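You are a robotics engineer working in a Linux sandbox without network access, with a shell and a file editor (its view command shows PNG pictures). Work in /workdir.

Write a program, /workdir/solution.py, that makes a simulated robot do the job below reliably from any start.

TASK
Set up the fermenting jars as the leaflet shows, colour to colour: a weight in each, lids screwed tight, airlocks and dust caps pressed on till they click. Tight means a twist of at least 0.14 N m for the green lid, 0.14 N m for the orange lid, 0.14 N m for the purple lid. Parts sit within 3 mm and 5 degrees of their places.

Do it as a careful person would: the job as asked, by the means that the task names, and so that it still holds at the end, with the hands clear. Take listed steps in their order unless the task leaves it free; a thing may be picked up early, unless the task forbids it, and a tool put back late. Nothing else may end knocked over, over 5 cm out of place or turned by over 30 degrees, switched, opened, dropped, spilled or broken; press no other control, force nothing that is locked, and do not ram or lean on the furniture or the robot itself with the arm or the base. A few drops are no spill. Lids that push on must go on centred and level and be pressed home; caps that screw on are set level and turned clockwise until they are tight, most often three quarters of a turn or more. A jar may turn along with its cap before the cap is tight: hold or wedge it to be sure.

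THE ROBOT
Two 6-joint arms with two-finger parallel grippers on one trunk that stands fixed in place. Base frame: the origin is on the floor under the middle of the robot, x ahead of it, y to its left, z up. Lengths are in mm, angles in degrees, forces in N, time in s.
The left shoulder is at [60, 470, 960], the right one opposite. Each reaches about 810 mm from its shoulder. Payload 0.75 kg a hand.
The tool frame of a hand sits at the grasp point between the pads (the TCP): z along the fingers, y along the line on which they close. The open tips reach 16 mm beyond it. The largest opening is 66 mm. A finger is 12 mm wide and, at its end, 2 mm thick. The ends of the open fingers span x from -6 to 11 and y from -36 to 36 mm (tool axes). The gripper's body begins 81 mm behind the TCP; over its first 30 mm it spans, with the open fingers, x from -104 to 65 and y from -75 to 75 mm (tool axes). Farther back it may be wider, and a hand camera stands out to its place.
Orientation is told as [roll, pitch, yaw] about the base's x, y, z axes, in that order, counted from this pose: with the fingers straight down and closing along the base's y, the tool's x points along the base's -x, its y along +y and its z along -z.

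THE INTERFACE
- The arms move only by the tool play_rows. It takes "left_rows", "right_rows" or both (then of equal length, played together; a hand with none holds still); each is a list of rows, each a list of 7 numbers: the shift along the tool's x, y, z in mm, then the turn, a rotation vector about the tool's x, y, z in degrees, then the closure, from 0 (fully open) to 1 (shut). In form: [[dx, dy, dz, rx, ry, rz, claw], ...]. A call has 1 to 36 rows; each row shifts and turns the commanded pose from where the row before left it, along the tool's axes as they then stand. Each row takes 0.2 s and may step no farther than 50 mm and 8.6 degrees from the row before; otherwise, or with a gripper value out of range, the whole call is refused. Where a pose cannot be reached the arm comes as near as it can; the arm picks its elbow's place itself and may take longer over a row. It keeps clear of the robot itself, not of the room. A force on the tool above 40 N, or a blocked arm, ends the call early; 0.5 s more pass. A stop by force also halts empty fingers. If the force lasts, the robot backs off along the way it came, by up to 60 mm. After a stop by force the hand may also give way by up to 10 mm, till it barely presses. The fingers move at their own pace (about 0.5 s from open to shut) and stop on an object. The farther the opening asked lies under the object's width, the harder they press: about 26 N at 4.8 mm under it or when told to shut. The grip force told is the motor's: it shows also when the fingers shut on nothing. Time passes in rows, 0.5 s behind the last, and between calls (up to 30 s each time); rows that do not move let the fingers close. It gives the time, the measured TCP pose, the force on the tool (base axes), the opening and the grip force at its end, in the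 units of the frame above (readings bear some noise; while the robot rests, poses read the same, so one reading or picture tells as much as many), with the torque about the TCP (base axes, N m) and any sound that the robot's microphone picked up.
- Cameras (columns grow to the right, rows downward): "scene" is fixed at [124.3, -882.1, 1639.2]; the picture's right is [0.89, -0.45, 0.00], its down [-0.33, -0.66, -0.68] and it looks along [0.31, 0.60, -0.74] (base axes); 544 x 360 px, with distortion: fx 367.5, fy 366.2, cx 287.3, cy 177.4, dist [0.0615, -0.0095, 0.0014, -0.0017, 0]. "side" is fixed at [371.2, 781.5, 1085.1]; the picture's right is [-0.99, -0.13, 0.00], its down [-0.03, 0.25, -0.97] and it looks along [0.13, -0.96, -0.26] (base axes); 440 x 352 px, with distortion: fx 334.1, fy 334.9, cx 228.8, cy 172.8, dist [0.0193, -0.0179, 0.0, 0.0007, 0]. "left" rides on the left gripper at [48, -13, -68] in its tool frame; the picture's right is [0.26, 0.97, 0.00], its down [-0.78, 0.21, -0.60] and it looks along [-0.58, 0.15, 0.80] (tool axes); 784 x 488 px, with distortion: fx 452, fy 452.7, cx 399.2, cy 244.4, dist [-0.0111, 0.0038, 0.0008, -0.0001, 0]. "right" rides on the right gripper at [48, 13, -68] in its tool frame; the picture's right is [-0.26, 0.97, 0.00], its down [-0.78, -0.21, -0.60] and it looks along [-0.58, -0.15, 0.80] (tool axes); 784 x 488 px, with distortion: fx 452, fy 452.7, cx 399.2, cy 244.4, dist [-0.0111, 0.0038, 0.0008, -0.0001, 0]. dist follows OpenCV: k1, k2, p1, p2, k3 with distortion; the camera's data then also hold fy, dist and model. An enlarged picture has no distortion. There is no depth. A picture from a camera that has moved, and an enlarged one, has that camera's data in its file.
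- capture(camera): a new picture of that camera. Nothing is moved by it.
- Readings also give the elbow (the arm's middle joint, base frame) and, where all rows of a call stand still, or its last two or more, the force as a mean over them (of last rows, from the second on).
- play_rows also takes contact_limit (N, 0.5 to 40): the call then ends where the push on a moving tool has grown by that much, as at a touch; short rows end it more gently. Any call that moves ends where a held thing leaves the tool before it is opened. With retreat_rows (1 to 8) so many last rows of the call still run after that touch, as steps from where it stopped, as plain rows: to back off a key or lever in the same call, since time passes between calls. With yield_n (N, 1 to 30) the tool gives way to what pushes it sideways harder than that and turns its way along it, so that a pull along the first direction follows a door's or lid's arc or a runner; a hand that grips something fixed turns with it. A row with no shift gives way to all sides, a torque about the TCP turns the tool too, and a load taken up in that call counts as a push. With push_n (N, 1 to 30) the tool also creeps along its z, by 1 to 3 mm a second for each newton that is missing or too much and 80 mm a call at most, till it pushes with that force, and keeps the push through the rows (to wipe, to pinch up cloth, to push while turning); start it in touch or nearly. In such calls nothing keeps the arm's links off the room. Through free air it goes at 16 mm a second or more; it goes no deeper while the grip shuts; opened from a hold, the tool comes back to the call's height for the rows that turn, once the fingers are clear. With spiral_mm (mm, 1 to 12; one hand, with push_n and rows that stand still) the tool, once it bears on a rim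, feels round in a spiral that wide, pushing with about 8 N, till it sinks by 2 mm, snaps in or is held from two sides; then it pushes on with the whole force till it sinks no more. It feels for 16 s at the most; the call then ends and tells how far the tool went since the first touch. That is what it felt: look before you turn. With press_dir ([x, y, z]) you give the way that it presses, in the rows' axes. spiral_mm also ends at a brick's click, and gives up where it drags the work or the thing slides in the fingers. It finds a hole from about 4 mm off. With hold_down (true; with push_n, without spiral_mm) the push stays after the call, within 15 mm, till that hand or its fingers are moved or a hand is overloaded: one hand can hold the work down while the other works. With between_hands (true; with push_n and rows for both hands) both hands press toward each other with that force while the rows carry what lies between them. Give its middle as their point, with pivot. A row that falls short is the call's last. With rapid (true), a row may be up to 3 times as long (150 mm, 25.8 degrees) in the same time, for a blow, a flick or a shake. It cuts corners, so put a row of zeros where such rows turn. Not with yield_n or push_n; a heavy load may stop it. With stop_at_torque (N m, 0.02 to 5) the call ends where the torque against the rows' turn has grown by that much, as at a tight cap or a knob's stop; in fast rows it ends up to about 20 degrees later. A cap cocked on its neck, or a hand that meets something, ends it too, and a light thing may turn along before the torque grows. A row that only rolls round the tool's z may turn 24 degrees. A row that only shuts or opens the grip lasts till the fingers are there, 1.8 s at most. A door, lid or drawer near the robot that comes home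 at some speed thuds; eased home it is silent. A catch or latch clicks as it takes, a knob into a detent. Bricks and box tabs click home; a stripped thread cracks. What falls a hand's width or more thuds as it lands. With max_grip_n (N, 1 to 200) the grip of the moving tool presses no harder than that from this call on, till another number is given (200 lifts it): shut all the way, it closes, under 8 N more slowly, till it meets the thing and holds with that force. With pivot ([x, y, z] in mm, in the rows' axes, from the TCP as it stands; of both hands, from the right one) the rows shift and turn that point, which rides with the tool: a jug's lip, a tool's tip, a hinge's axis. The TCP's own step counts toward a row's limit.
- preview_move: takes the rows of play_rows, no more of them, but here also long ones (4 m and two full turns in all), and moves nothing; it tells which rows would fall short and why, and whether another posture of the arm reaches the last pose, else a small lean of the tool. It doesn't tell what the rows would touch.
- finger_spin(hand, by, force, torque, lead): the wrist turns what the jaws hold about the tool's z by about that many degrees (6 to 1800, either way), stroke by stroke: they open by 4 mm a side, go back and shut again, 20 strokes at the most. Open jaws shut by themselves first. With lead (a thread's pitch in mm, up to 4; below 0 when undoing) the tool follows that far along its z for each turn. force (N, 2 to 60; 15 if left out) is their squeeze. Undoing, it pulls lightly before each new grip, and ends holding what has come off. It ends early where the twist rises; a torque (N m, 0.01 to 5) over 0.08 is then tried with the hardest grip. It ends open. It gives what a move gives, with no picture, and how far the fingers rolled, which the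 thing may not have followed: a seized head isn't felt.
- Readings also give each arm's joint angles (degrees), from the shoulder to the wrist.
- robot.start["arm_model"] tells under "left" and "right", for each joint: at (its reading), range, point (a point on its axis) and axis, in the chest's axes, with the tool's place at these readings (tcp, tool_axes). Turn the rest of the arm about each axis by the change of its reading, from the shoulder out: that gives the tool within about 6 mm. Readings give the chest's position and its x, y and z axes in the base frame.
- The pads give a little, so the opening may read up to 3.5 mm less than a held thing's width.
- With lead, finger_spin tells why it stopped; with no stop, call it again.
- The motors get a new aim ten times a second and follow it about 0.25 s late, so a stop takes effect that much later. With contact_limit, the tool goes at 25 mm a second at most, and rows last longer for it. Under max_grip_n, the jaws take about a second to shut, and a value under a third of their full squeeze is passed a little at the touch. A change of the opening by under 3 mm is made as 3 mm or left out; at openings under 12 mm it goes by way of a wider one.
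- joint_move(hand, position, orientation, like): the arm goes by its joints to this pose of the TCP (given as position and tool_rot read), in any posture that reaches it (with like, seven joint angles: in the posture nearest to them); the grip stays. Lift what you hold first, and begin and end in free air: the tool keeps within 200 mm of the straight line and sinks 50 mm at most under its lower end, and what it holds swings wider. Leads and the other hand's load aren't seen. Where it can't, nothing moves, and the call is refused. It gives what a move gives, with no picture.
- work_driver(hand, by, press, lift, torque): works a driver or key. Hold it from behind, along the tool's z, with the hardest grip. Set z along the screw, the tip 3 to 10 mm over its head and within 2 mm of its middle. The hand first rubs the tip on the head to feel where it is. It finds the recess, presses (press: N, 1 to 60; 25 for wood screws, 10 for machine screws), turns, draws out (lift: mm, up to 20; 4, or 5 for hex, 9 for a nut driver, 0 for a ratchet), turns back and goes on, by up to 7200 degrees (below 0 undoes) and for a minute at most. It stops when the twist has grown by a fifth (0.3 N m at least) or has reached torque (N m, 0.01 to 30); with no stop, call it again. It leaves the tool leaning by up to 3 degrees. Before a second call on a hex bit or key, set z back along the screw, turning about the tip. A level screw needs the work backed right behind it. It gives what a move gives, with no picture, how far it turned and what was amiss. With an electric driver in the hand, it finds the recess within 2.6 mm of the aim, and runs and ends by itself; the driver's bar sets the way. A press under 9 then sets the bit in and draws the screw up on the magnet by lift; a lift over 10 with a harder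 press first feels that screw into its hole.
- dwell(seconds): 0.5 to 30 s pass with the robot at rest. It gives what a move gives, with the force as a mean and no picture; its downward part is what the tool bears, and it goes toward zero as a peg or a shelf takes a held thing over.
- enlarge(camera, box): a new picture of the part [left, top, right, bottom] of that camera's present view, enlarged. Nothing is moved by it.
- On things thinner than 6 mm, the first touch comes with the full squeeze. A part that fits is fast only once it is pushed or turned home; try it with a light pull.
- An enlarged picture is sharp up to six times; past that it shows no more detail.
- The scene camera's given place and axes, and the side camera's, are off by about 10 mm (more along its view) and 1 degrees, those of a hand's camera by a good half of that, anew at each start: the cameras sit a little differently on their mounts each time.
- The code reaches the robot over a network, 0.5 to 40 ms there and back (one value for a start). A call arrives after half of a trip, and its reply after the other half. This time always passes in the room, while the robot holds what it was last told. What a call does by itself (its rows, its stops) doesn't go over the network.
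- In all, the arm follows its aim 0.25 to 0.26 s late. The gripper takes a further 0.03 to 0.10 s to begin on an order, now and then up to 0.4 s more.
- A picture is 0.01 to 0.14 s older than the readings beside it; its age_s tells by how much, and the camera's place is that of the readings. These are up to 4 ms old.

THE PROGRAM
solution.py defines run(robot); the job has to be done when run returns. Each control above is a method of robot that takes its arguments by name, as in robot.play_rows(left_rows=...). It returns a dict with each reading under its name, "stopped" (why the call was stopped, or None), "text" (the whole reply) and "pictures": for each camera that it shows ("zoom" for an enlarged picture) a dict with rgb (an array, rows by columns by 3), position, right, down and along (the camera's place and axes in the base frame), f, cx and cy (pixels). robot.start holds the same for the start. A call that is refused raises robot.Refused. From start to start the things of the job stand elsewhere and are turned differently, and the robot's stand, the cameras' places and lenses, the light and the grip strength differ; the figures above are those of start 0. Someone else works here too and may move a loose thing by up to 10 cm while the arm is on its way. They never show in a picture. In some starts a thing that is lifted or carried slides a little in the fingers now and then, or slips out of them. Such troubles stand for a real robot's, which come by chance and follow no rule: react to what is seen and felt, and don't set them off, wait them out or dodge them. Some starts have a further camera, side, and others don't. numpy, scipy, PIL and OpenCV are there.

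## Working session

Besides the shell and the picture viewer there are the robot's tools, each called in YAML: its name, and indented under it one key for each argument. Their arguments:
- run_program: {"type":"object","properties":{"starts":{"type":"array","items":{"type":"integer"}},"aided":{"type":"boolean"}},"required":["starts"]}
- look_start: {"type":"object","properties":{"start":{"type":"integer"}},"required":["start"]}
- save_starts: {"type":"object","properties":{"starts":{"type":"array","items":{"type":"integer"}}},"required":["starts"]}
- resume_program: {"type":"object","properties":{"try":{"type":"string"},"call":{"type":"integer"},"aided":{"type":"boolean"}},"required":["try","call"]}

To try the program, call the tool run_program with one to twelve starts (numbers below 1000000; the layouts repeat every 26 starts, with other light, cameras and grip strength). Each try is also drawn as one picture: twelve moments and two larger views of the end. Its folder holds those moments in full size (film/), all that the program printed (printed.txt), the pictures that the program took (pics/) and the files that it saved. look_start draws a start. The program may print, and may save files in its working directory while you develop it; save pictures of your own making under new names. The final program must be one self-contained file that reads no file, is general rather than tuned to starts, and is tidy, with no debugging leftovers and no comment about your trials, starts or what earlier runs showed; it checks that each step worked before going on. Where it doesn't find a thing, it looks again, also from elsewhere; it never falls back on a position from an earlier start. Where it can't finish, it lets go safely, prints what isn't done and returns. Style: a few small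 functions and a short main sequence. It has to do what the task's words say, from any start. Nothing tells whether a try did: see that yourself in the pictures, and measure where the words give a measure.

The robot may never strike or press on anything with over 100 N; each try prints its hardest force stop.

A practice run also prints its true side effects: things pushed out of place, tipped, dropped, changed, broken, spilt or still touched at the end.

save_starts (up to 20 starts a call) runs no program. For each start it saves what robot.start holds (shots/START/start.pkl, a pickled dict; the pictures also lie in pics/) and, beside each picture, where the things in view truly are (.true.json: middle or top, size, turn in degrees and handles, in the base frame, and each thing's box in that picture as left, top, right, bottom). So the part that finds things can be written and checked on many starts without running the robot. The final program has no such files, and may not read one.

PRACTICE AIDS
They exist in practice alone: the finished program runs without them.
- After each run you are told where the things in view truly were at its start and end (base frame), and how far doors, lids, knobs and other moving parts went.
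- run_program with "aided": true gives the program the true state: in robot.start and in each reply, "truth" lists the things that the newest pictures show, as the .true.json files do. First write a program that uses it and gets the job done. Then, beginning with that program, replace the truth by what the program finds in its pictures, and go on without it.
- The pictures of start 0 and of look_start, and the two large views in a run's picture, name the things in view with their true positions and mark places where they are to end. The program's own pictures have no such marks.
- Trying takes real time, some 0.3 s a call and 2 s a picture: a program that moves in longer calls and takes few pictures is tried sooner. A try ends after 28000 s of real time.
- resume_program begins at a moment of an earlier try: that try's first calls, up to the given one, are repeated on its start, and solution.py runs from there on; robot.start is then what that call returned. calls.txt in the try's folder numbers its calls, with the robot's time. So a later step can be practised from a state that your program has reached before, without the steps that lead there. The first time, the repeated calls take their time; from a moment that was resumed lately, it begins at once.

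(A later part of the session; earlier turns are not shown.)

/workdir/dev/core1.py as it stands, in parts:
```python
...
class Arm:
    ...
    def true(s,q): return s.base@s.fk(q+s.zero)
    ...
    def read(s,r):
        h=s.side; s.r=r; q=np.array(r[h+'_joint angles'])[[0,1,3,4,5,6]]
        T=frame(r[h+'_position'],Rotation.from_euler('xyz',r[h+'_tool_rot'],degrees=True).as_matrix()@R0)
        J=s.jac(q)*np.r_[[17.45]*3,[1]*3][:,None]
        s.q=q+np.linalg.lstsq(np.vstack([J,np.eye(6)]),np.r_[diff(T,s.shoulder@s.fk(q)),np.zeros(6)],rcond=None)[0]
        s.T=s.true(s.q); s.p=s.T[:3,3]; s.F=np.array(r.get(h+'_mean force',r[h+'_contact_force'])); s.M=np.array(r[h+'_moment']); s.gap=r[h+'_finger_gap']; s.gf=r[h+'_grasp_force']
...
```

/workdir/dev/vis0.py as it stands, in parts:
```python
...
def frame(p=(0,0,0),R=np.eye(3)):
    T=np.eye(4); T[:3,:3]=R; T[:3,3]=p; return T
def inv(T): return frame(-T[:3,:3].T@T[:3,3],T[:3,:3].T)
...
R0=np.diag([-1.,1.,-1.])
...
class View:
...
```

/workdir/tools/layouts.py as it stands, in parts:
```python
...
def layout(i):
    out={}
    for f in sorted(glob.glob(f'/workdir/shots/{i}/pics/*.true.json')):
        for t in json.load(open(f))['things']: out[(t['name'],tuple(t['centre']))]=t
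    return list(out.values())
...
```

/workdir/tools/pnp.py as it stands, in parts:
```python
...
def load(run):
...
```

```bash
cd /workdir && for f in e3 e6 e7 e8 e9 e10 e11 e12; do echo "## $f"; cat dev/$f.py; done; cat tools/errmodel.py tools/layouts.py tools/sheet.py tools/lg.sh tools/dumpcal.py
```

```text
## e3
def run(robot):
    L,R=Arm(robot,'left'),Arm(robot,'right')
    L.go([250,400,1020],att(-20,0))
    R.go([250,-560,900],att(-10,-25),rest=1)
    for g in (0,.25,.5,.75,1,0):
        R.grip(g); R.snap('finger')
    R.snap('tip',box=[150,60,350,260]); R.snap('tip',box=[480,40,680,240])
    for p,daz,t in [([350,-400,900],0,0),([350,-250,900],0,0),([400,-200,870],-40,0),([400,-200,870],40,0),([400,-100,900],0,0),([380,-60,880],0,15),([450,-150,880],-20,0),([480,-150,900],20,0),
        ([520,-200,880],0,0),([520,-200,880],-60,0),([520,-200,880],60,0),([560,-150,900],0,20),([500,-200,900],0,30),([450,-250,900],0,45),([400,-300,880],0,30),([520,-380,880],0,0),([600,-400,900],0,10),([450,-300,1000],0,-20),([550,-250,1000],0,0),([330,-300,830],0,15)]:
        R.go(p,att(R.az(p)+daz,t),rest=1); R.snap('cal')
    R.go([250,-450,1020],att(20,0))
    L.go([300,330,900],att(-10,-25),rest=1)
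    for g in (0,.25,.5,.75,1,0):
        L.grip(g); L.snap('finger')
    for p,daz,t in [([320,200,900],0,0),([350,100,900],0,0),([350,100,880],40,0),([350,100,880],-30,0),([400,50,900],20,0),([440,200,920],0,0),([500,200,940],0,0),([500,200,940],40,0),([450,130,920],0,20),([330,150,880],0,30),([470,20,920],10,20),([400,180,1000],0,-15),([580,230,940],0,10),([320,130,830],0,10)]:
        L.go(p,att(L.az(p)+daz,t),rest=1); L.snap('cal')
## e6
def run(robot):
    L,R=arms(robot,18)
    L.jump(frame([300,300,1000],att(-35,20))); R.jump(frame([369,-260,950],att(35)))
    R.grip(66); A=att(40); R.line(frame([369,-214,800],A)); R.settle(); R.show('purple lid')
    R.line(frame([369,-214,772],A),8); R.settle(); R.line(frame([369,-214,758],A),8); R.settle(); R.show('purple lid')
    R.grip(0,3); R.show('purple lid'); R.up(25); R.show('purple lid')
    R.line(frame([380,-350,783],att(20))); R.up(-26,step=8); R.grip(66,3); R.up(80); R.show('purple lid')
    H=frame([622,-60,740],rot([0,0,-110])); G=inv(H)@frame(apply(H,np.array([0,-39.3,23])),att(70,35))
    R.grip(40); T=H@G; R.line(nudge(T,np.array([0,0,60,0,0,0.]))); R.settle(); R.show('holder'); R.line(nudge(T,np.array([0,0,22,0,0,0.])),8); R.settle(); R.line(T,8); R.settle(); R.show('holder')
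    R.grip(0,3); R.show('holder'); R.load=2; R.up(45,step=8); R.show('holder'); R.show('holder',cam='side'); R.settle(); say(robot.dwell(seconds=1)['text'])
    W=frame([320,-65,785],rot([0,0,-90])); R.line(W@G,15); R.show('holder'); R.show('holder',cam='side'); R.up(-46,step=8); R.load=0; R.up(0); R.grip(40,3); R.up(80); R.show('holder')
## e7
PAD=np.array([2.5,0,10.])
def at(p,R): return frame(np.array(p,float)-R@PAD,R)
def run(robot):
    L,R=arms(robot,18)
    L.jump(frame([330,250,1000],att(-35,30))); R.jump(frame([330,-450,950],att(5)))
    for name,p,w,t in(('beet',(533,172),(324,-158),35),('carrot',(687,194),(324,-63),35),('cabb',(555,330),(324,32),20)):
        A=att(L.az(p),t); L.line(at([*p,900],A)); L.settle(); L.show(name)
        L.line(at([*p,862],A),8); L.settle(); L.show(name); L.line(at([*p,842 if name!='carrot' else 828],A),8); L.settle(n=2); L.show(name); h=L.goal@np.r_[PAD,1]; h=h[2]-740
        if name=='beet': L.show(name,cam='side',box=[150,100,300,220])
        L.grip(0,3); L.show(name); L.load=2.5; L.up(50,step=8); L.show(name)
        A=att(L.az(w),t)
        if name=='cabb': L.line(at([400,200,790+h],att(-35,t)))
        if name!='beet': L.line(at([400,100,790+h],att(-45,t)))
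        else: L.line(at([450,0,790+h],att(-45,t)))
        L.line(at([*w,790+h],A)); L.line(at([*w,776+h],A),8); L.settle(); L.show(name,'holder')
        L.line(at([*w,746+h],A),6); L.show(name,'holder'); L.load=-1; L.up(0); L.grip(66,3); L.load=0; L.up(60,step=10); L.show(name,'holder')
        L.line(frame([400,150,950],att(-40,30)))
## e8
def run(robot):
    L,R=arms(robot,18); C=np.array([0,0,10.])
    L.jump(frame([300,300,1000],att(-35,30))); R.jump(frame([380,-350,950],att(20)))
    p=(446,-56); w=(323,-157); A=att(47); R.grip(30)
    R.line(at([*p,890],A)); R.line(at([*p,785],A)); R.settle(); R.line(at([*p,759],A),8); R.settle(n=2); R.grip(0,3); R.show('weight'); R.up(130)
    A=att(50); R.line(at([*w,895],A)); R.settle(); R.show('beet'); R.line(at([*w,880],A),8); R.settle(); R.line(at([*w,846],A),6); R.show('weight'); R.grip(22); R.up(50); R.show('weight')
    R.grip(66); p=(379,-348); A=att(20); R.line(at([*p,890],A,C)); R.line(at([*p,770],A,C)); R.settle(); R.line(at([*p,748],A,C),8); R.grip(0,3); R.up(140)
    R.line(at([*w,890],att(50),C)); q=R.q.copy(); q[5]=-165; R.swing(at([*w,885],att(50,0,-165),C),q); R.settle(); R.show('purple lid'); R.line(at([*w,870],att(50,0,-165),C),8); R.settle(); R.show('purple lid')
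    R.line(at([*w,856],att(50,0,-165),C),4,F=(0,0,-2)); R.show('purple lid','beet')
    q=R.q.copy(); R.follow([q],'press',F=(0,0,-10)); tell(R,'purple lid','beet'); c=R.cmd.copy()
    for k in range(11):
        c=R.cmd.copy(); R.play([c+[0,0,0,0,0,15],c+[0,0,0,0,0,30],c+[0,0,0,0,0,30],c+[0,0,0,0,0,30]],'turn'); tell(R,'purple lid','beet')
    R.show('purple lid','beet','holder')
## e9
def run(robot):
    L,R=resumed(robot,'011_start18'); C=np.array([0,0,10.]); w=(323,-158)
    R.follow([R.q],'relax'); R.grip(66,3); q=R.q.copy(); q[5]=-165; T=at([*w,853],att(50,0,-165),C); R.goal=T; R.follow([R.joints(T,q)],'back'); R.settle(tol=1); tell(R,'purple lid','beet'); R.grip(0,3)
    R.follow([R.q],'press',F=(0,0,-20)); tell(R,'purple lid','beet')
    for k in range(14):
        c=R.cmd.copy()+[0,0,0,0,0,20]; R.play([c,c,c],'turn'); tell(R,'purple lid','beet')
    R.show('purple lid','beet','holder')
## e10
def run(robot):
    L,R=resumed(robot,'013_start18'); C=np.array([0,0,10.]); w=(322,-159)
    R.follow([R.q],'relax'); R.grip(66,3); R.up(50,step=10); q=R.q.copy(); q[5]=0; R.swing(frame([400,-250,930],att(30,20)),q)
    p=(714,-289); A=att(R.az(p),35); R.grip(50); R.line(at([*p,870],A)); R.settle(); R.show('purple air'); R.line(at([*p,828],A),10); R.settle(); R.show('purple air'); R.line(at([*p,797],A),8); R.settle(n=2); R.show('purple air')
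    R.grip(0,3); R.show('purple air'); R.up(40,step=8); R.show('purple air'); R.line(at([550,-280,950],A)); A=att(R.az(w),35); R.line(at([*w,871+51+25],A)); R.settle(); R.show('purple air','purple lid')
    R.line(at([*w,871+51+6],A),8); R.settle(tol=.5); R.show('purple air','purple lid'); L.line(frame([260,130,900],att(-70,50))); L.show('purple air',box=[300,100,500,260])
    R.line(at([*w,871+51-8],A),4); tell(R,'purple air')
    for f in(8,14,20,26,32): R.follow([R.q],'press',F=(0,0,-f)); tell(R,'purple air')
    R.show('purple air'); R.follow([R.q],'relax'); R.grip(50,3); R.goal=R.T; R.up(50); R.show('purple air'); R.line(frame([380,-400,950],att(15,20)))
    p=(459,265); A=att(L.az(p),40); L.line(at([330,200,930],A)); L.line(at([*p,790],A)); L.settle(); L.show('purple dust'); L.line(at([*p,751],A),8); L.settle(n=2); L.grip(0,3); L.show('purple dust'); L.up(200); L.show('purple dust')
    A=att(L.az(w),40); L.line(at([*w,960],A)); L.settle(); L.show('purple dust','purple air'); L.line(at([*w,946],A),8); L.settle(tol=.5); L.show('purple dust','purple air'); L.line(at([*w,928],A),4); tell(L,'purple dust')
    for f in(5,10,15,20,26): L.follow([L.q],'press',F=(0,0,-f)); tell(L,'purple dust')
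    L.follow([L.q],'relax'); L.grip(60,3); L.goal=L.T; L.up(40); L.show('purple')
## e11
def run(robot):
    L,R=resumed(robot,'014_start18'); say([k for k in robot.start])
    L.line(frame([300,300,1020],att(-35,20)))
    R.grip(66); R.line(frame([240,-300,900],att(20,30))); R.line(frame([245,-63,830],att(0,45))); R.line(frame([245,-63,770],att(0,45)),10); R.show('holder'); R.show('holder',cam='side')
    for x in(260,270,280,290,300,320,340):
        R.line(frame([x,-63,770],att(0,45)),8); tell(R,'holder')
    R.show('holder',cam='side')
    for x in(350,360,370):
        R.line(frame([x,-63,770],att(0,45)),8,F=(6,0,0)); tell(R,'holder')
## e12
def run(robot):
    L,R=resumed(robot,'014_start18')
    L.line(frame([300,400,1020],att(-15,20))); R.jump(frame([330,-300,980],att(30,20)))
    R.show('x',cam='scene')
    import re
    for az,t,roll in((0,45,0),(20,45,0),(40,45,0),(0,30,0),(0,0,0),(60,40,0)):
        out=[]
        for x in(220,245,270,295,320):
            Ts=[frame([x,-63,z],att(az,t,roll)) for z in range(950,745,-10)]; c=R.cmd.copy(); Q=[]
            for T in Ts: Q.append(R.joints(T,Q[-1] if Q else None))
            rows=R.rows(Q); R.cmd=c; txt=robot.preview_move(right_rows=rows)['text']; m=re.search(r'row (\d+)',txt)
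            out.append((x,960-10*int(m.group(1)),txt.split(': ')[-1][:28]) if m else (x,'ok'))
        say(az,t,roll,out)
import sys,pickle; sys.path.insert(0,'/workdir/dev')
from vis0 import *
from scipy.optimize import least_squares
B=pickle.load(open('/workdir/tmp/ba.pkl','rb'))
def chain(side,q):
    s=-1 if side=='left' else 1; T=frame([60,-470*s,960]); out=[]
    for off,ax,a in zip([(0,0,0),(0,0,0),(59.55,0,300),(0,0,200),(0,0,100),(0,0,104.7)],[(0,0,s),(0,1,0),(0,1,0),(0,0,s),(0,1,0),(0,0,s)],q):
        T=T@frame(off,rot(np.array(ax)*a)); out.append((T[:3,3].copy(),T[:3,:3]@np.array(ax)))
    return T@frame([0,0,95]),out
def torque(side,q):
    T,J=chain(side,q); P=[j[0] for j in J]
    coms=[(2,(P[1]+P[2])/2*.4+P[2]*.6,.8),(3,(P[2]+P[3])/2,.32),(4,(P[3]+P[4])/2,.41),(5,(P[4]+P[5])/2,.12),(6,apply(T,np.array([-10,0,-105.])),.55)]
    return np.array([sum(np.cross(c-p,[0,0,-9.81*m])@a for k,c,m in coms if k>i)/1000 for i,(p,a) in enumerate(J)])
def diff(A,Bm): return np.r_[A[:3,3]-Bm[:3,3],rotvec(A[:3,:3]@Bm[:3,:3].T)]
if __name__=='__main__':
  for run in range(4):
    for side in('right','left'):
        V=[b for b in B if b['run']==run and b['e']['side']==side]
        Q=[b['e']['q'][[0,1,3,4,5,6]] for b in V]; tau=[torque(side,q) for q in Q]
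        Wt=[np.linalg.inv(np.linalg.cholesky(b['cov']*4+np.diag([.3,.3,.3,.08,.08,.08])**2)) for b in V]
        if run==0: print('fk check',np.abs([diff(chain(side,q)[0],frame(b['e']['p'],b['e']['R'])) for q,b in zip(Q,V)]).max(0), 'tau',np.mean(tau,0),np.std(tau,0))
        for name,sig in dict(offs=[3]*6+[1e-4]*6+[1e-4]*6+[1e-4]*6+[.3,.3,.3,.2,.2,.2],sag=[3]*6+[1e-4,.5,.5,2,2,1e-4]+[1e-4]*6+[1e-4]*6+[.3,.3,.3,.2,.2,.2],
             tool=[3]*6+[1e-4]*6+[1e-4]*6+[5,5,5,3,3,3]+[.3,.3,.3,.2,.2,.2],all=[3]*6+[1e-4,.5,.5,2,2,1e-4]+[5,5,5,2,2,2]+[5,5,5,3,3,3]+[.3,.3,.3,.2,.2,.2]).items():
            sig=np.array(sig)
            def err(x):
                o=[]
                for b,q,t in zip(V,Q,tau):
                    T0=chain(side,q)[0]; T=chain(side,q+x[:6]+x[6:12]*t)[0]; S=frame([60,470 if side=='left' else -470,960])
                    T=S@nudge(np.eye(4),x[12:18])@inv(S)@T@inv(T0)@frame(b['e']['p'],b['e']['R'])@nudge(np.eye(4),x[18:24]+x[24:30])@b['M']; o.append(diff(b['T'],T))
                return np.array(o)
            r=least_squares(lambda y:np.r_[np.concatenate([w@e for w,e in zip(Wt,err(y*sig))]),y],np.zeros(30),loss='soft_l1',max_nfev=12); x=r.x*sig; e=err(x)
            print(run,side[0],name.ljust(4),len(V),'cost',int(r.cost),'med',np.median(np.abs(e),0),'|',*[x[i:i+6] for i in range(0,24,6) if sig[i+1]>1e-3])
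import json,glob,numpy as np,cv2,pickle
def layout(i):
    out={}
    for f in sorted(glob.glob(f'/workdir/shots/{i}/pics/*.true.json')):
        for t in json.load(open(f))['things']: out[(t['name'],tuple(t['centre']))]=t
    return list(out.values())
COL=dict(green=(0,170,0),cabbage=(0,170,0),orange=(0,140,255),carrot=(0,140,255),purple=(170,0,140),beetroot=(170,0,140),pickle=(120,120,120),jar=(60,120,170))
def plot(th,label='',s=.42):
    im=np.full((int(640*s),int(1100*s),3),255,np.uint8); P=lambda p:(int((480-p[1])*s),int((860-p[0])*s))
    for y in(470,-470):
        for r in(570,700): cv2.circle(im,P((60,y)),int(r*s),(200,200,200) if r>600 else (150,150,255),1,cv2.LINE_AA)
    cv2.line(im,P((250,500)),P((250,-700)),(0,0,0))
    for t in th:
        c=COL[t['name'].split()[0]]; p=np.array(t['centre'][:2])
        if t['name']=='jar holder':
            a=np.radians(t['yaw']); u=np.array([np.cos(a),np.sin(a)]); v=np.array([-u[1],u[0]])
            cv2.polylines(im,[np.array([P(p+u*150*i+v*47.5*j) for i,j in((1,1),(1,-1),(-1,-1),(-1,1))])],True,c,1,cv2.LINE_AA)
            for k,n in enumerate(('green','orange','purple')): cv2.circle(im,P(p+u*95*(k-1)),int(31*s),COL[n],1,cv2.LINE_AA)
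        else: cv2.circle(im,P(p),int(t['size'][0]/2*s),c,2 if 'lid' in t['name'] else -1,cv2.LINE_AA)
    cv2.putText(im,label,(4,16),0,.55,(0,0,0)); cv2.rectangle(im,(0,0),im.shape[1::-1],(0,0,0)); return im
if __name__=='__main__':
    ims=[plot(layout(i),f'{i} n{len(layout(i))}') for i in range(26)]; ims+=[ims[0]*0]*2
    cv2.imwrite('/workdir/tmp/s.png',np.vstack([np.hstack(ims[r*4:r*4+4]) for r in range(7)]))
import sys,glob,cv2,numpy as np
def sheet(files,out,cols=2,w=784):
    ims=[]
    for f in files:
        im=cv2.imread(f); im=cv2.resize(im,(w,int(w*488/784)),interpolation=cv2.INTER_AREA if im.shape[1]>w else cv2.INTER_CUBIC)
        cv2.putText(im,f.split('/')[-1][:-4],(4,16),0,.55,(0,255,255),1); ims.append(im)
    while len(ims)%cols: ims.append(ims[0]*0)
    cv2.imwrite(out,np.vstack([np.hstack(ims[i:i+cols]) for i in range(0,len(ims),cols)]))
if __name__=='__main__':
    run=glob.glob(f'/workdir/runs/{int(sys.argv[1]):03d}_*')[0]
    fs=[]
    for a in sys.argv[2].split(','):
        lo,hi=(a.split('-')*2)[:2]
        for n in range(int(lo),int(hi)+1): fs+=sorted(glob.glob(f'{run}/pics/{n:03d}_*.png'))
    sheet(fs,'/workdir/tmp/s.png',int(sys.argv[3]) if len(sys.argv)>3 else 2,int(sys.argv[4]) if len(sys.argv)>4 else 784)
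#!/bin/bash
grep -v -E '^(left_|right_|chest|time)|settle' /workdir/runs/$1*/log.txt | sed 's/  */ /g; s/\[ /[/g; s/\.0\b//g' | cut -c1-${2:-170}
import sys; sys.path.insert(0,'/workdir/tools')
from errmodel import *
out={}
for run,st in enumerate((1,4,7,18)):
    for side in('right','left'):
        V=[b for b in B if b['run']==run and b['e']['side']==side]
        Q=[b['e']['q'][[0,1,3,4,5,6]] for b in V]
        Wt=[np.linalg.inv(np.linalg.cholesky(b['cov']*4+np.diag([.3,.3,.3,.08,.08,.08])**2)) for b in V]
        sig=np.array([3]*6+[5,5,5,1,1,1]+[2,2,2,.5,.5,.5])
        def err(x):
            o=[]
            for b,q in zip(V,Q):
                T0=chain(side,q)[0]; T=chain(side,q+x[:6])[0]; S=frame([60,470 if side=='left' else -470,960])
                T=S@nudge(np.eye(4),x[6:12])@inv(S)@T@inv(T0)@frame(b['e']['p'],b['e']['R'])@nudge(np.eye(4),x[12:18])@b['M']; o.append(diff(b['T'],T))
            return np.array(o)
        r=least_squares(lambda y:np.r_[np.concatenate([w@e for w,e in zip(Wt,err(y*sig))]),y],np.zeros(18),loss='soft_l1',max_nfev=12); x=r.x*sig
        print(st,side,x,np.median(np.abs(err(x)),0),V[0]['e']['truth'][0]['centre'])
        out[st,side]=dict(x=x,M=V[0]['M'])
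pickle.dump(out,open('/workdir/tmp/cal.pkl','wb'))
```

View /workdir/start0/pics/000_scene.png

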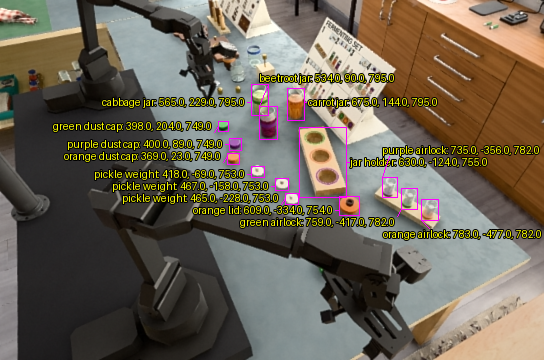

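```bash
cd /workdir && python3 - <<'E'
import json,glob
print(open(glob.glob('shots/0/pics/*scene*.true.json')[0]).read()[:6000])
E
```

```text
{"time_s": 0.0, "things": [{"name": "jar holder", "centre": [630.0, -124.0, 755.0], "size": [300.0, 95.0, 30.0], "yaw": -107.0, "tilt": 0, "foot_top_z": [740.0, 770.0], "box": [299, 127, 346, 197]}, {"name": "cabbage jar", "centre": [565.0, 229.0, 795.0], "size": [60.0, 60.0, 110.0], "yaw": -80.0, "tilt": 0, "foot_top_z": [740.0, 850.0], "box": [251, 84, 268, 115]}, {"name": "pickle weight", "centre": [418.0, -69.0, 753.0], "size": [42.0, 42.0, 26.0], "yaw": -51.0, "tilt": 0, "foot_top_z": [740.0, 766.0], "box": [251, 166, 264, 177]}, {"name": "carrot jar", "centre": [675.0, 144.0, 795.0], "size": [60.0, 60.0, 110.0], "yaw": -87.0, "tilt": 0, "foot_top_z": [740.0, 850.0], "box": [287, 88, 304, 120]}, {"name": "pickle weight", "centre": [467.0, -158.0, 753.0], "size": [42.0, 42.0, 26.0], "yaw": -87.0, "tilt": 0, "foot_top_z": [740.0, 766.0], "box": [275, 178, 288, 190]}, {"name": "beetroot jar", "centre": [534.0, 90.0, 795.0], "size": [60.0, 60.0, 110.0], "yaw": -90.0, "tilt": 0, "foot_top_z": [740.0, 850.0], "box": [259, 106, 277, 139]}, {"name": "pickle weight", "centre": [465.0, -228.0, 753.0], "size": [42.0, 42.0, 26.0], "yaw": -92.0, "tilt": 0, "foot_top_z": [740.0, 766.0], "box": [285, 193, 298, 204]}, {"name": "green lid", "centre": [449.0, -486.0, 754.0], "size": [60.0, 60.0, 28.0], "yaw": -115.0, "tilt": 0, "foot_top_z": [740.0, 768.0]}, {"name": "green airlock", "centre": [759.0, -417.0, 782.0], "size": [32.0, 32.0, 72.0], "yaw": -68.0, "tilt": 0, "foot_top_z": [746.0, 818.0], "box": [401, 188, 417, 209]}, {"name": "green dust cap", "centre": [398.0, 204.0, 749.0], "size": [39.0, 39.0, 18.0], "yaw": -70.0, "tilt": 0, "foot_top_z":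 [740.0, 758.0], "box": [218, 121, 228, 131]}, {"name": "orange lid", "centre": [609.0, -334.0, 754.0], "size": [60.0, 60.0, 28.0], "yaw": -91.0, "tilt": 0, "foot_top_z": [740.0, 768.0], "box": [339, 196, 359, 215]}, {"name": "orange airlock", "centre": [783.0, -477.0, 782.0], "size": [32.0, 32.0, 72.0], "yaw": -68.0, "tilt": 0, "foot_top_z": [746.0, 818.0], "box": [421, 199, 438, 220]}, {"name": "orange dust cap", "centre": [369.0, 23.0, 749.0], "size": [39.0, 39.0, 18.0], "yaw": -109.0, "tilt": 0, "foot_top_z": [740.0, 758.0], "box": [227, 153, 239, 164]}, {"name": "purple lid", "centre": [388.0, -296.0, 754.0], "size": [60.0, 60.0, 28.0], "yaw": -103.0, "tilt": 0, "foot_top_z": [740.0, 768.0]}, {"name": "purple airlock", "centre": [735.0, -356.0, 782.0], "size": [32.0, 32.0, 72.0], "yaw": -68.0, "tilt": 0, "foot_top_z": [746.0, 818.0], "box": [382, 177, 397, 197]}, {"name": "purple dust cap", "centre": [400.0, 89.0, 749.0], "size": [39.0, 39.0, 18.0], "yaw": -69.0, "tilt": 0, "foot_top_z": [740.0, 758.0], "box": [229, 138, 241, 150]}]}
```

```bash
cd /workdir && cat runs/016*/log.txt | cut -c1-330; rm -f tmp/s.png; python3 - <<'E'
import pickle,cv2,numpy as np
ims=[]
for st in (1,4,7):
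    L=pickle.load(open(f'runs/006_start{st}/log.pkl','rb'))
    R=[e for e in L if e['side']=='right' and e['tag']=='cal']; Lf=[e for e in L if e['side']=='left' and e['tag']=='cal']
    ims+=[R[{1:2,4:9,7:14}[st]]['pic']['rgb'],Lf[{1:2,4:9,7:14}[st]]['pic']['rgb']]
cv2.imwrite('tmp/s.png',np.vstack([np.hstack(ims[i:i+2]) for i in range(0,6,2)])[:,:,::-1])
E
```

```text
446 l line p[ 301.2  397.7 1026.9] e[ 1.2 -2.3  6.9 -0.7 -1.3 -0. ] dq[-4 -1  3 -1  1 -5] F[ 4 -3  2] M[0 7 8] g60.3/0  
447 r jump p[ 326.9 -303.7  968.7] e[ -3.1  -3.7 -11.3  -1.    1.7  -0.2] dq[  3 -10 -10  -2   0   2] F[ 1 -1 -4] M[ 6 -3  5] g49.7/0  
0 45 0 [(220, 820, 'the arm would meet the robot'), (245, 820, 'the arm would meet the robot'), (270, 820, 'the arm would meet the robot'), (295, 760, 'the arm would meet the robot'), (320, 'ok')]
20 45 0 [(220, 820, 'the arm would meet the robot'), (245, 820, 'the arm would meet the robot'), (270, 820, 'the arm would meet the robot'), (295, 760, 'the arm would meet the robot'), (320, 'ok')]
40 45 0 [(220, 830, 'the arm would meet the robot'), (245, 820, 'the arm would meet the robot'), (270, 810, 'the arm would meet the robot'), (295, 'ok'), (320, 'ok')]
0 30 0 [(220, 810, 'the arm would meet the robot'), (245, 800, 'the arm would meet the robot'), (270, 790, 'the arm would meet the robot'), (295, 'ok'), (320, 'ok')]
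0 0 0 [(220, 760, 'the arm would meet the robot'), (245, 'ok'), (270, 'ok'), (295, 'ok'), (320, 'ok')]
60 40 0 [(220, 830, 'the arm would meet the robot'), (245, 810, 'the arm would meet the robot'), (270, 840, "the arm can't take that pose"), (295, 'ok'), (320, 830, "the arm can't take that pose")]Traceback (most recent call last):
  File "<stdin>", line 6, in <module>
IndexError: list index out of range
```

View /workdir/tmp/s.png

```text
The path /workdir/tmp/s.png does not exist. Please provide a valid path.
```

```bash
cd /workdir && rm -f tmp/s.png; python3 - <<'E'
import pickle,cv2,numpy as np
ims=[]
for st in (1,4,7):
    L=pickle.load(open(f'runs/006_start{st}/log.pkl','rb'))
    R=[e for e in L if e['side']=='right' and e['tag']=='cal']; Lf=[e for e in L if e['side']=='left' and e['tag']=='cal']
    ims+=[R[{1:2,4:9,7:16}[st]]['pic']['rgb'],Lf[{1:2,4:9,7:11}[st]]['pic']['rgb']]
cv2.imwrite('tmp/s.png',np.vstack([np.hstack(ims[i:i+2]) for i in range(0,6,2)])[:,:,::-1])
E
```

```text
(no output)
```

View /workdir/tmp/s.png

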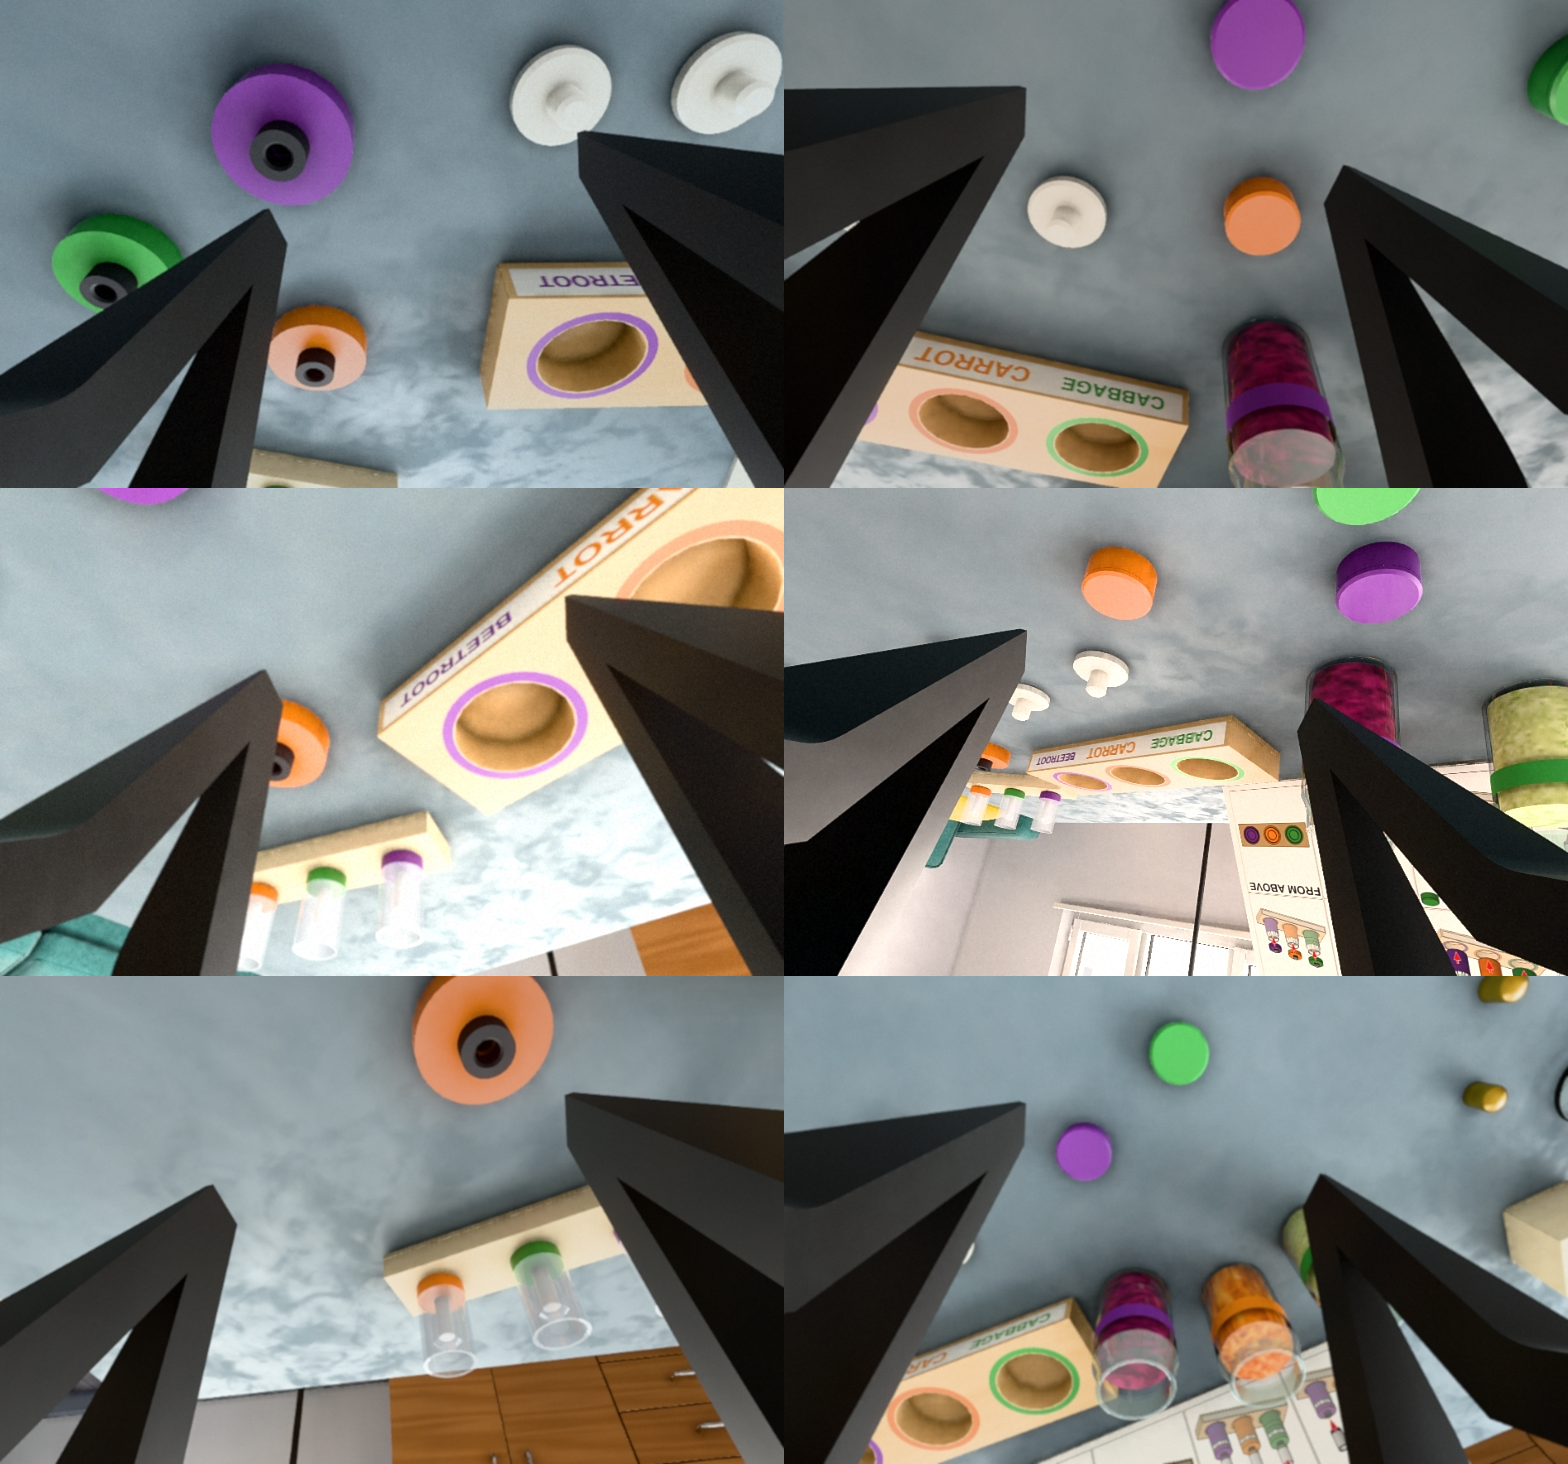

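```bash
cd /workdir
python3 - <<'E'
import pickle,numpy as np,sys
sys.path.insert(0,'dev'); sys.path.insert(0,'tools')
from vis0 import *
from layouts import layout
for i in range(26):
    s=pickle.load(open(f'shots/{i}/start.pkl','rb'))
    if i==0: print(s.keys()); print({k:v for k,v in s['pictures']['left'].items() if k!='rgb'}); print(s['arm_model']['left'])
    o=[]
    for h in('left','right'):
        T=frame(s[h+'_position'],Rotation.from_euler('xyz',s[h+'_tool_rot'],degrees=True).as_matrix()@R0); v=View(s['pictures'][h]); M=inv(T)@v.T
        o+=[np.round(M[:3,3]),np.round(s[h+'_position']),round(s['pictures'][h]['f'])]
    H=[t for t in layout(i) if t['name']=='jar holder'][0]
    print(i,s['chest position'],*o,H['centre'][:2],H['yaw'])
E
```

```text
dict_keys(['stopped', 'text', 'time', 'left_position', 'left_tool_rot', 'left_contact_force', 'left_moment', 'left_finger_gap', 'left_grasp_force', 'left_joint angles', 'left_elbow', 'right_position', 'right_tool_rot', 'right_contact_force', 'right_moment', 'right_finger_gap', 'right_grasp_force', 'right_joint angles', 'right_elbow', 'chest position', 'chest axes', 'pictures', 'arm_model'])
{'position': array([ 289.1,   93.7, 1051.3]), 'right': array([-0.25,  0.97,  0.02]), 'down': array([0.78, 0.19, 0.59]), 'along': array([ 0.57,  0.17, -0.81]), 'f': 452.0, 'cx': 399.2, 'cy': 244.4, 'fy': 452.7, 'dist': array([-0.01,  0.  ,  0.  , -0.  ,  0.  ]), 'model': 'radial', 'age_s': 0.051}
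{'at': [52.76, 20.96, 0.0, 75.98, -0.07, 84.34, 52.5], 'range': [[-175.0, 175.0], [-104.0, 70.0], [0.0, 0.0], [2.0, 178.0], [-175.0, 175.0], [-105.0, 126.0], [-175.0, 175.0]], 'point': [[60.0, 470.0, -48.1], [60.0, 470.0, 0.0], [60.0, 470.0, 0.0], [158.6, 340.3, 258.8], [278.8, 182.2, 234.7], [338.8, 103.2, 222.6], [337.5, 105.2, 117.9]], 'axis': [[0.0, 0.0, -1.0], [0.7961, 0.6052, 0.0], [0.0, 0.0, 0.0], [0.7961, 0.6052, 0.0], [-0.6007, 0.7903, 0.1208], [0.7962, 0.6051, 0.0012], [0.0125, -0.0185, 0.9998]], 'slides': [False, False, False, False, False, False, False], 'tcp': [336.4, 106.9, 22.9], 'tool_axes': [[-0.9999, 0.0037, 0.0118], [0.0039, 0.9998, 0.0185], [-0.0117, 0.0185, -0.9998]]}
0 [-0.0, -0.1, 960.1] [ 48. -12. -68.] [336. 107. 983.] 452 [ 47.  12. -68.] [ 325. -718. 1030.] 452 [630.0, -124.0] -107.0
1 [-0.0, 0.1, 960.0] [ 47. -13. -68.] [ 346.  236. 1064.] 452 [ 48.  13. -68.] [ 345.  -71. 1002.] 452 [600.0, -42.0] -104.0
2 [-0.1, -0.2, 960.0] [ 47. -12. -68.] [ 378.  179. 1000.] 452 [ 48.  13. -68.] [ 366. -200. 1011.] 452 [592.0, -162.0] -92.0
3 [-0.1, 0.1, 960.0] [ 48. -12. -68.] [413. 205. 978.] 452 [ 47.  12. -68.] [ 331. -119. 1007.] 452 [613.0, -135.0] -80.0
4 [-0.1, -0.0, 960.0] [ 48. -13. -68.] [ 330.  126. 1021.] 452 [ 47.  12. -68.] [ 334. -112.  977.] 452 [626.0, -133.0] -87.0
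5 [-0.1, 0.2, 960.1] [ 46. -13. -68.] [418. 226. 997.] 452 [ 48.  13. -68.] [ 316. -157. 1020.] 452 [574.0, -119.0] -86.0
6 [-0.0, 0.1, 960.0] [ 48. -13. -68.] [ 322.  147. 1034.] 452 [ 47.  13. -68.] [ 320. -151. 1045.] 452 [631.0, -133.0] -75.0
7 [-0.2, 0.1, 960.1] [ 48. -12. -68.] [376. 182. 988.] 452 [ 48.  12. -68.] [ 364. -204. 1013.] 452 [570.0, -121.0] -96.0
8 [-0.1, 0.0, 959.9] [ 48. -13. -68.] [371. 192. 991.] 452 [ 47.  12. -68.] [ 316. -159. 1029.] 452 [566.0, -145.0] -89.0
9 [-0.1, -0.0, 960.1] [ 48. -13. -68.] [ 355.  222. 1072.] 452 [ 47.  13. -68.] [ 280.  -68. 1050.] 452 [601.0, -60.0] -92.0
10 [-0.1, 0.0, 960.1] [ 47. -11. -68.] [ 399.  280. 1043.] 452 [ 48.  12. -68.] [ 336. -107. 1014.] 452 [627.0, -67.0] -92.0
11 [0.1, -0.1, 960.1] [ 47. -13. -68.] [ 338.  102. 1002.] 452 [ 48.  13. -68.] [ 318. -154. 1057.] 452 [634.0, -170.0] -83.0
12 [0.1, 0.0, 959.9] [ 49. -13. -68.] [ 351.  228. 1060.] 452 [ 47.  12. -68.] [ 281.  -68. 1082.] 452 [587.0, -74.0] -89.0
13 [0.0, 0.1, 959.9] [ 48. -13. -68.] [396. 130. 955.] 452 [ 47.  12. -68.] [ 333. -116. 1012.] 452 [625.0, -124.0] -99.0
14 [-0.1, -0.0, 959.9] [ 47. -13. -68.] [ 459.  339. 1009.] 452 [ 48.  13. -68.] [ 284.  -45. 1080.] 452 [608.0, -51.0] -80.0
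15 [-0.0, -0.1, 960.1] [ 49. -13. -68.] [ 266.  116. 1085.] 452 [ 47.  12. -68.] [ 271. -101. 1064.] 452 [601.0, -128.0] -84.0
16 [0.0, 0.1, 960.0] [ 47. -12. -68.] [ 335.  114. 1025.] 452 [ 48.  12. -68.] [ 317. -727. 1063.] 452 [626.0, -140.0] -69.0
17 [0.0, 0.1, 959.9] [ 47. -13. -68.] [ 324.  141. 1058.] 452 [ 48.  13. -68.] [ 383. -163.  984.] 452 [633.0, -148.0] -88.0
18 [0.1, -0.1, 960.0] [ 47. -12. -68.] [ 366.  202. 1028.] 452 [ 48.  13. -68.] [ 281.  -65. 1066.] 452 [622.0, -60.0] -110.0
19 [-0.2, 0.1, 960.1] [ 47. -13. -68.] [ 331.  125. 1018.] 452 [ 48.  13. -68.] [ 330. -124. 1050.] 452 [575.0, -134.0] -94.0
20 [0.1, 0.1, 960.0] [ 48. -12. -68.] [ 306.  178. 1065.] 452 [ 47.  12. -68.] [ 338. -100.  985.] 452 [583.0, -46.0] -101.0
21 [-0.1, 0.0, 959.9] [ 48. -12. -68.] [ 316.  161. 1080.] 452 [ 47.  12. -68.] [ 376. -179.  976.] 452 [600.0, -125.0] -99.0
22 [0.1, 0.1, 960.2] [ 46. -12. -67.] [ 333.  119. 1016.] 452 [ 48.  13. -68.] [ 314. -162. 1082.] 452 [632.0, -162.0] -105.0
23 [0.0, 0.0, 960.0] [ 48. -12. -68.] [398. 122. 954.] 452 [ 47.  12. -68.] [ 317. -155. 1042.] 452 [626.0, -128.0] -86.0
24 [0.1, 0.2, 960.1] [ 48. -13. -68.] [ 276.   88. 1056.] 452 [ 47.  12. -68.] [ 409. -226.  976.] 452 [561.0, -150.0] -88.0
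25 [-0.1, 0.1, 960.0] [ 47. -12. -68.] [ 321.  149. 1012.] 452 [ 48.  12. -68.] [ 269. -105. 1073.] 452 [599.0, -166.0] -102.0
```

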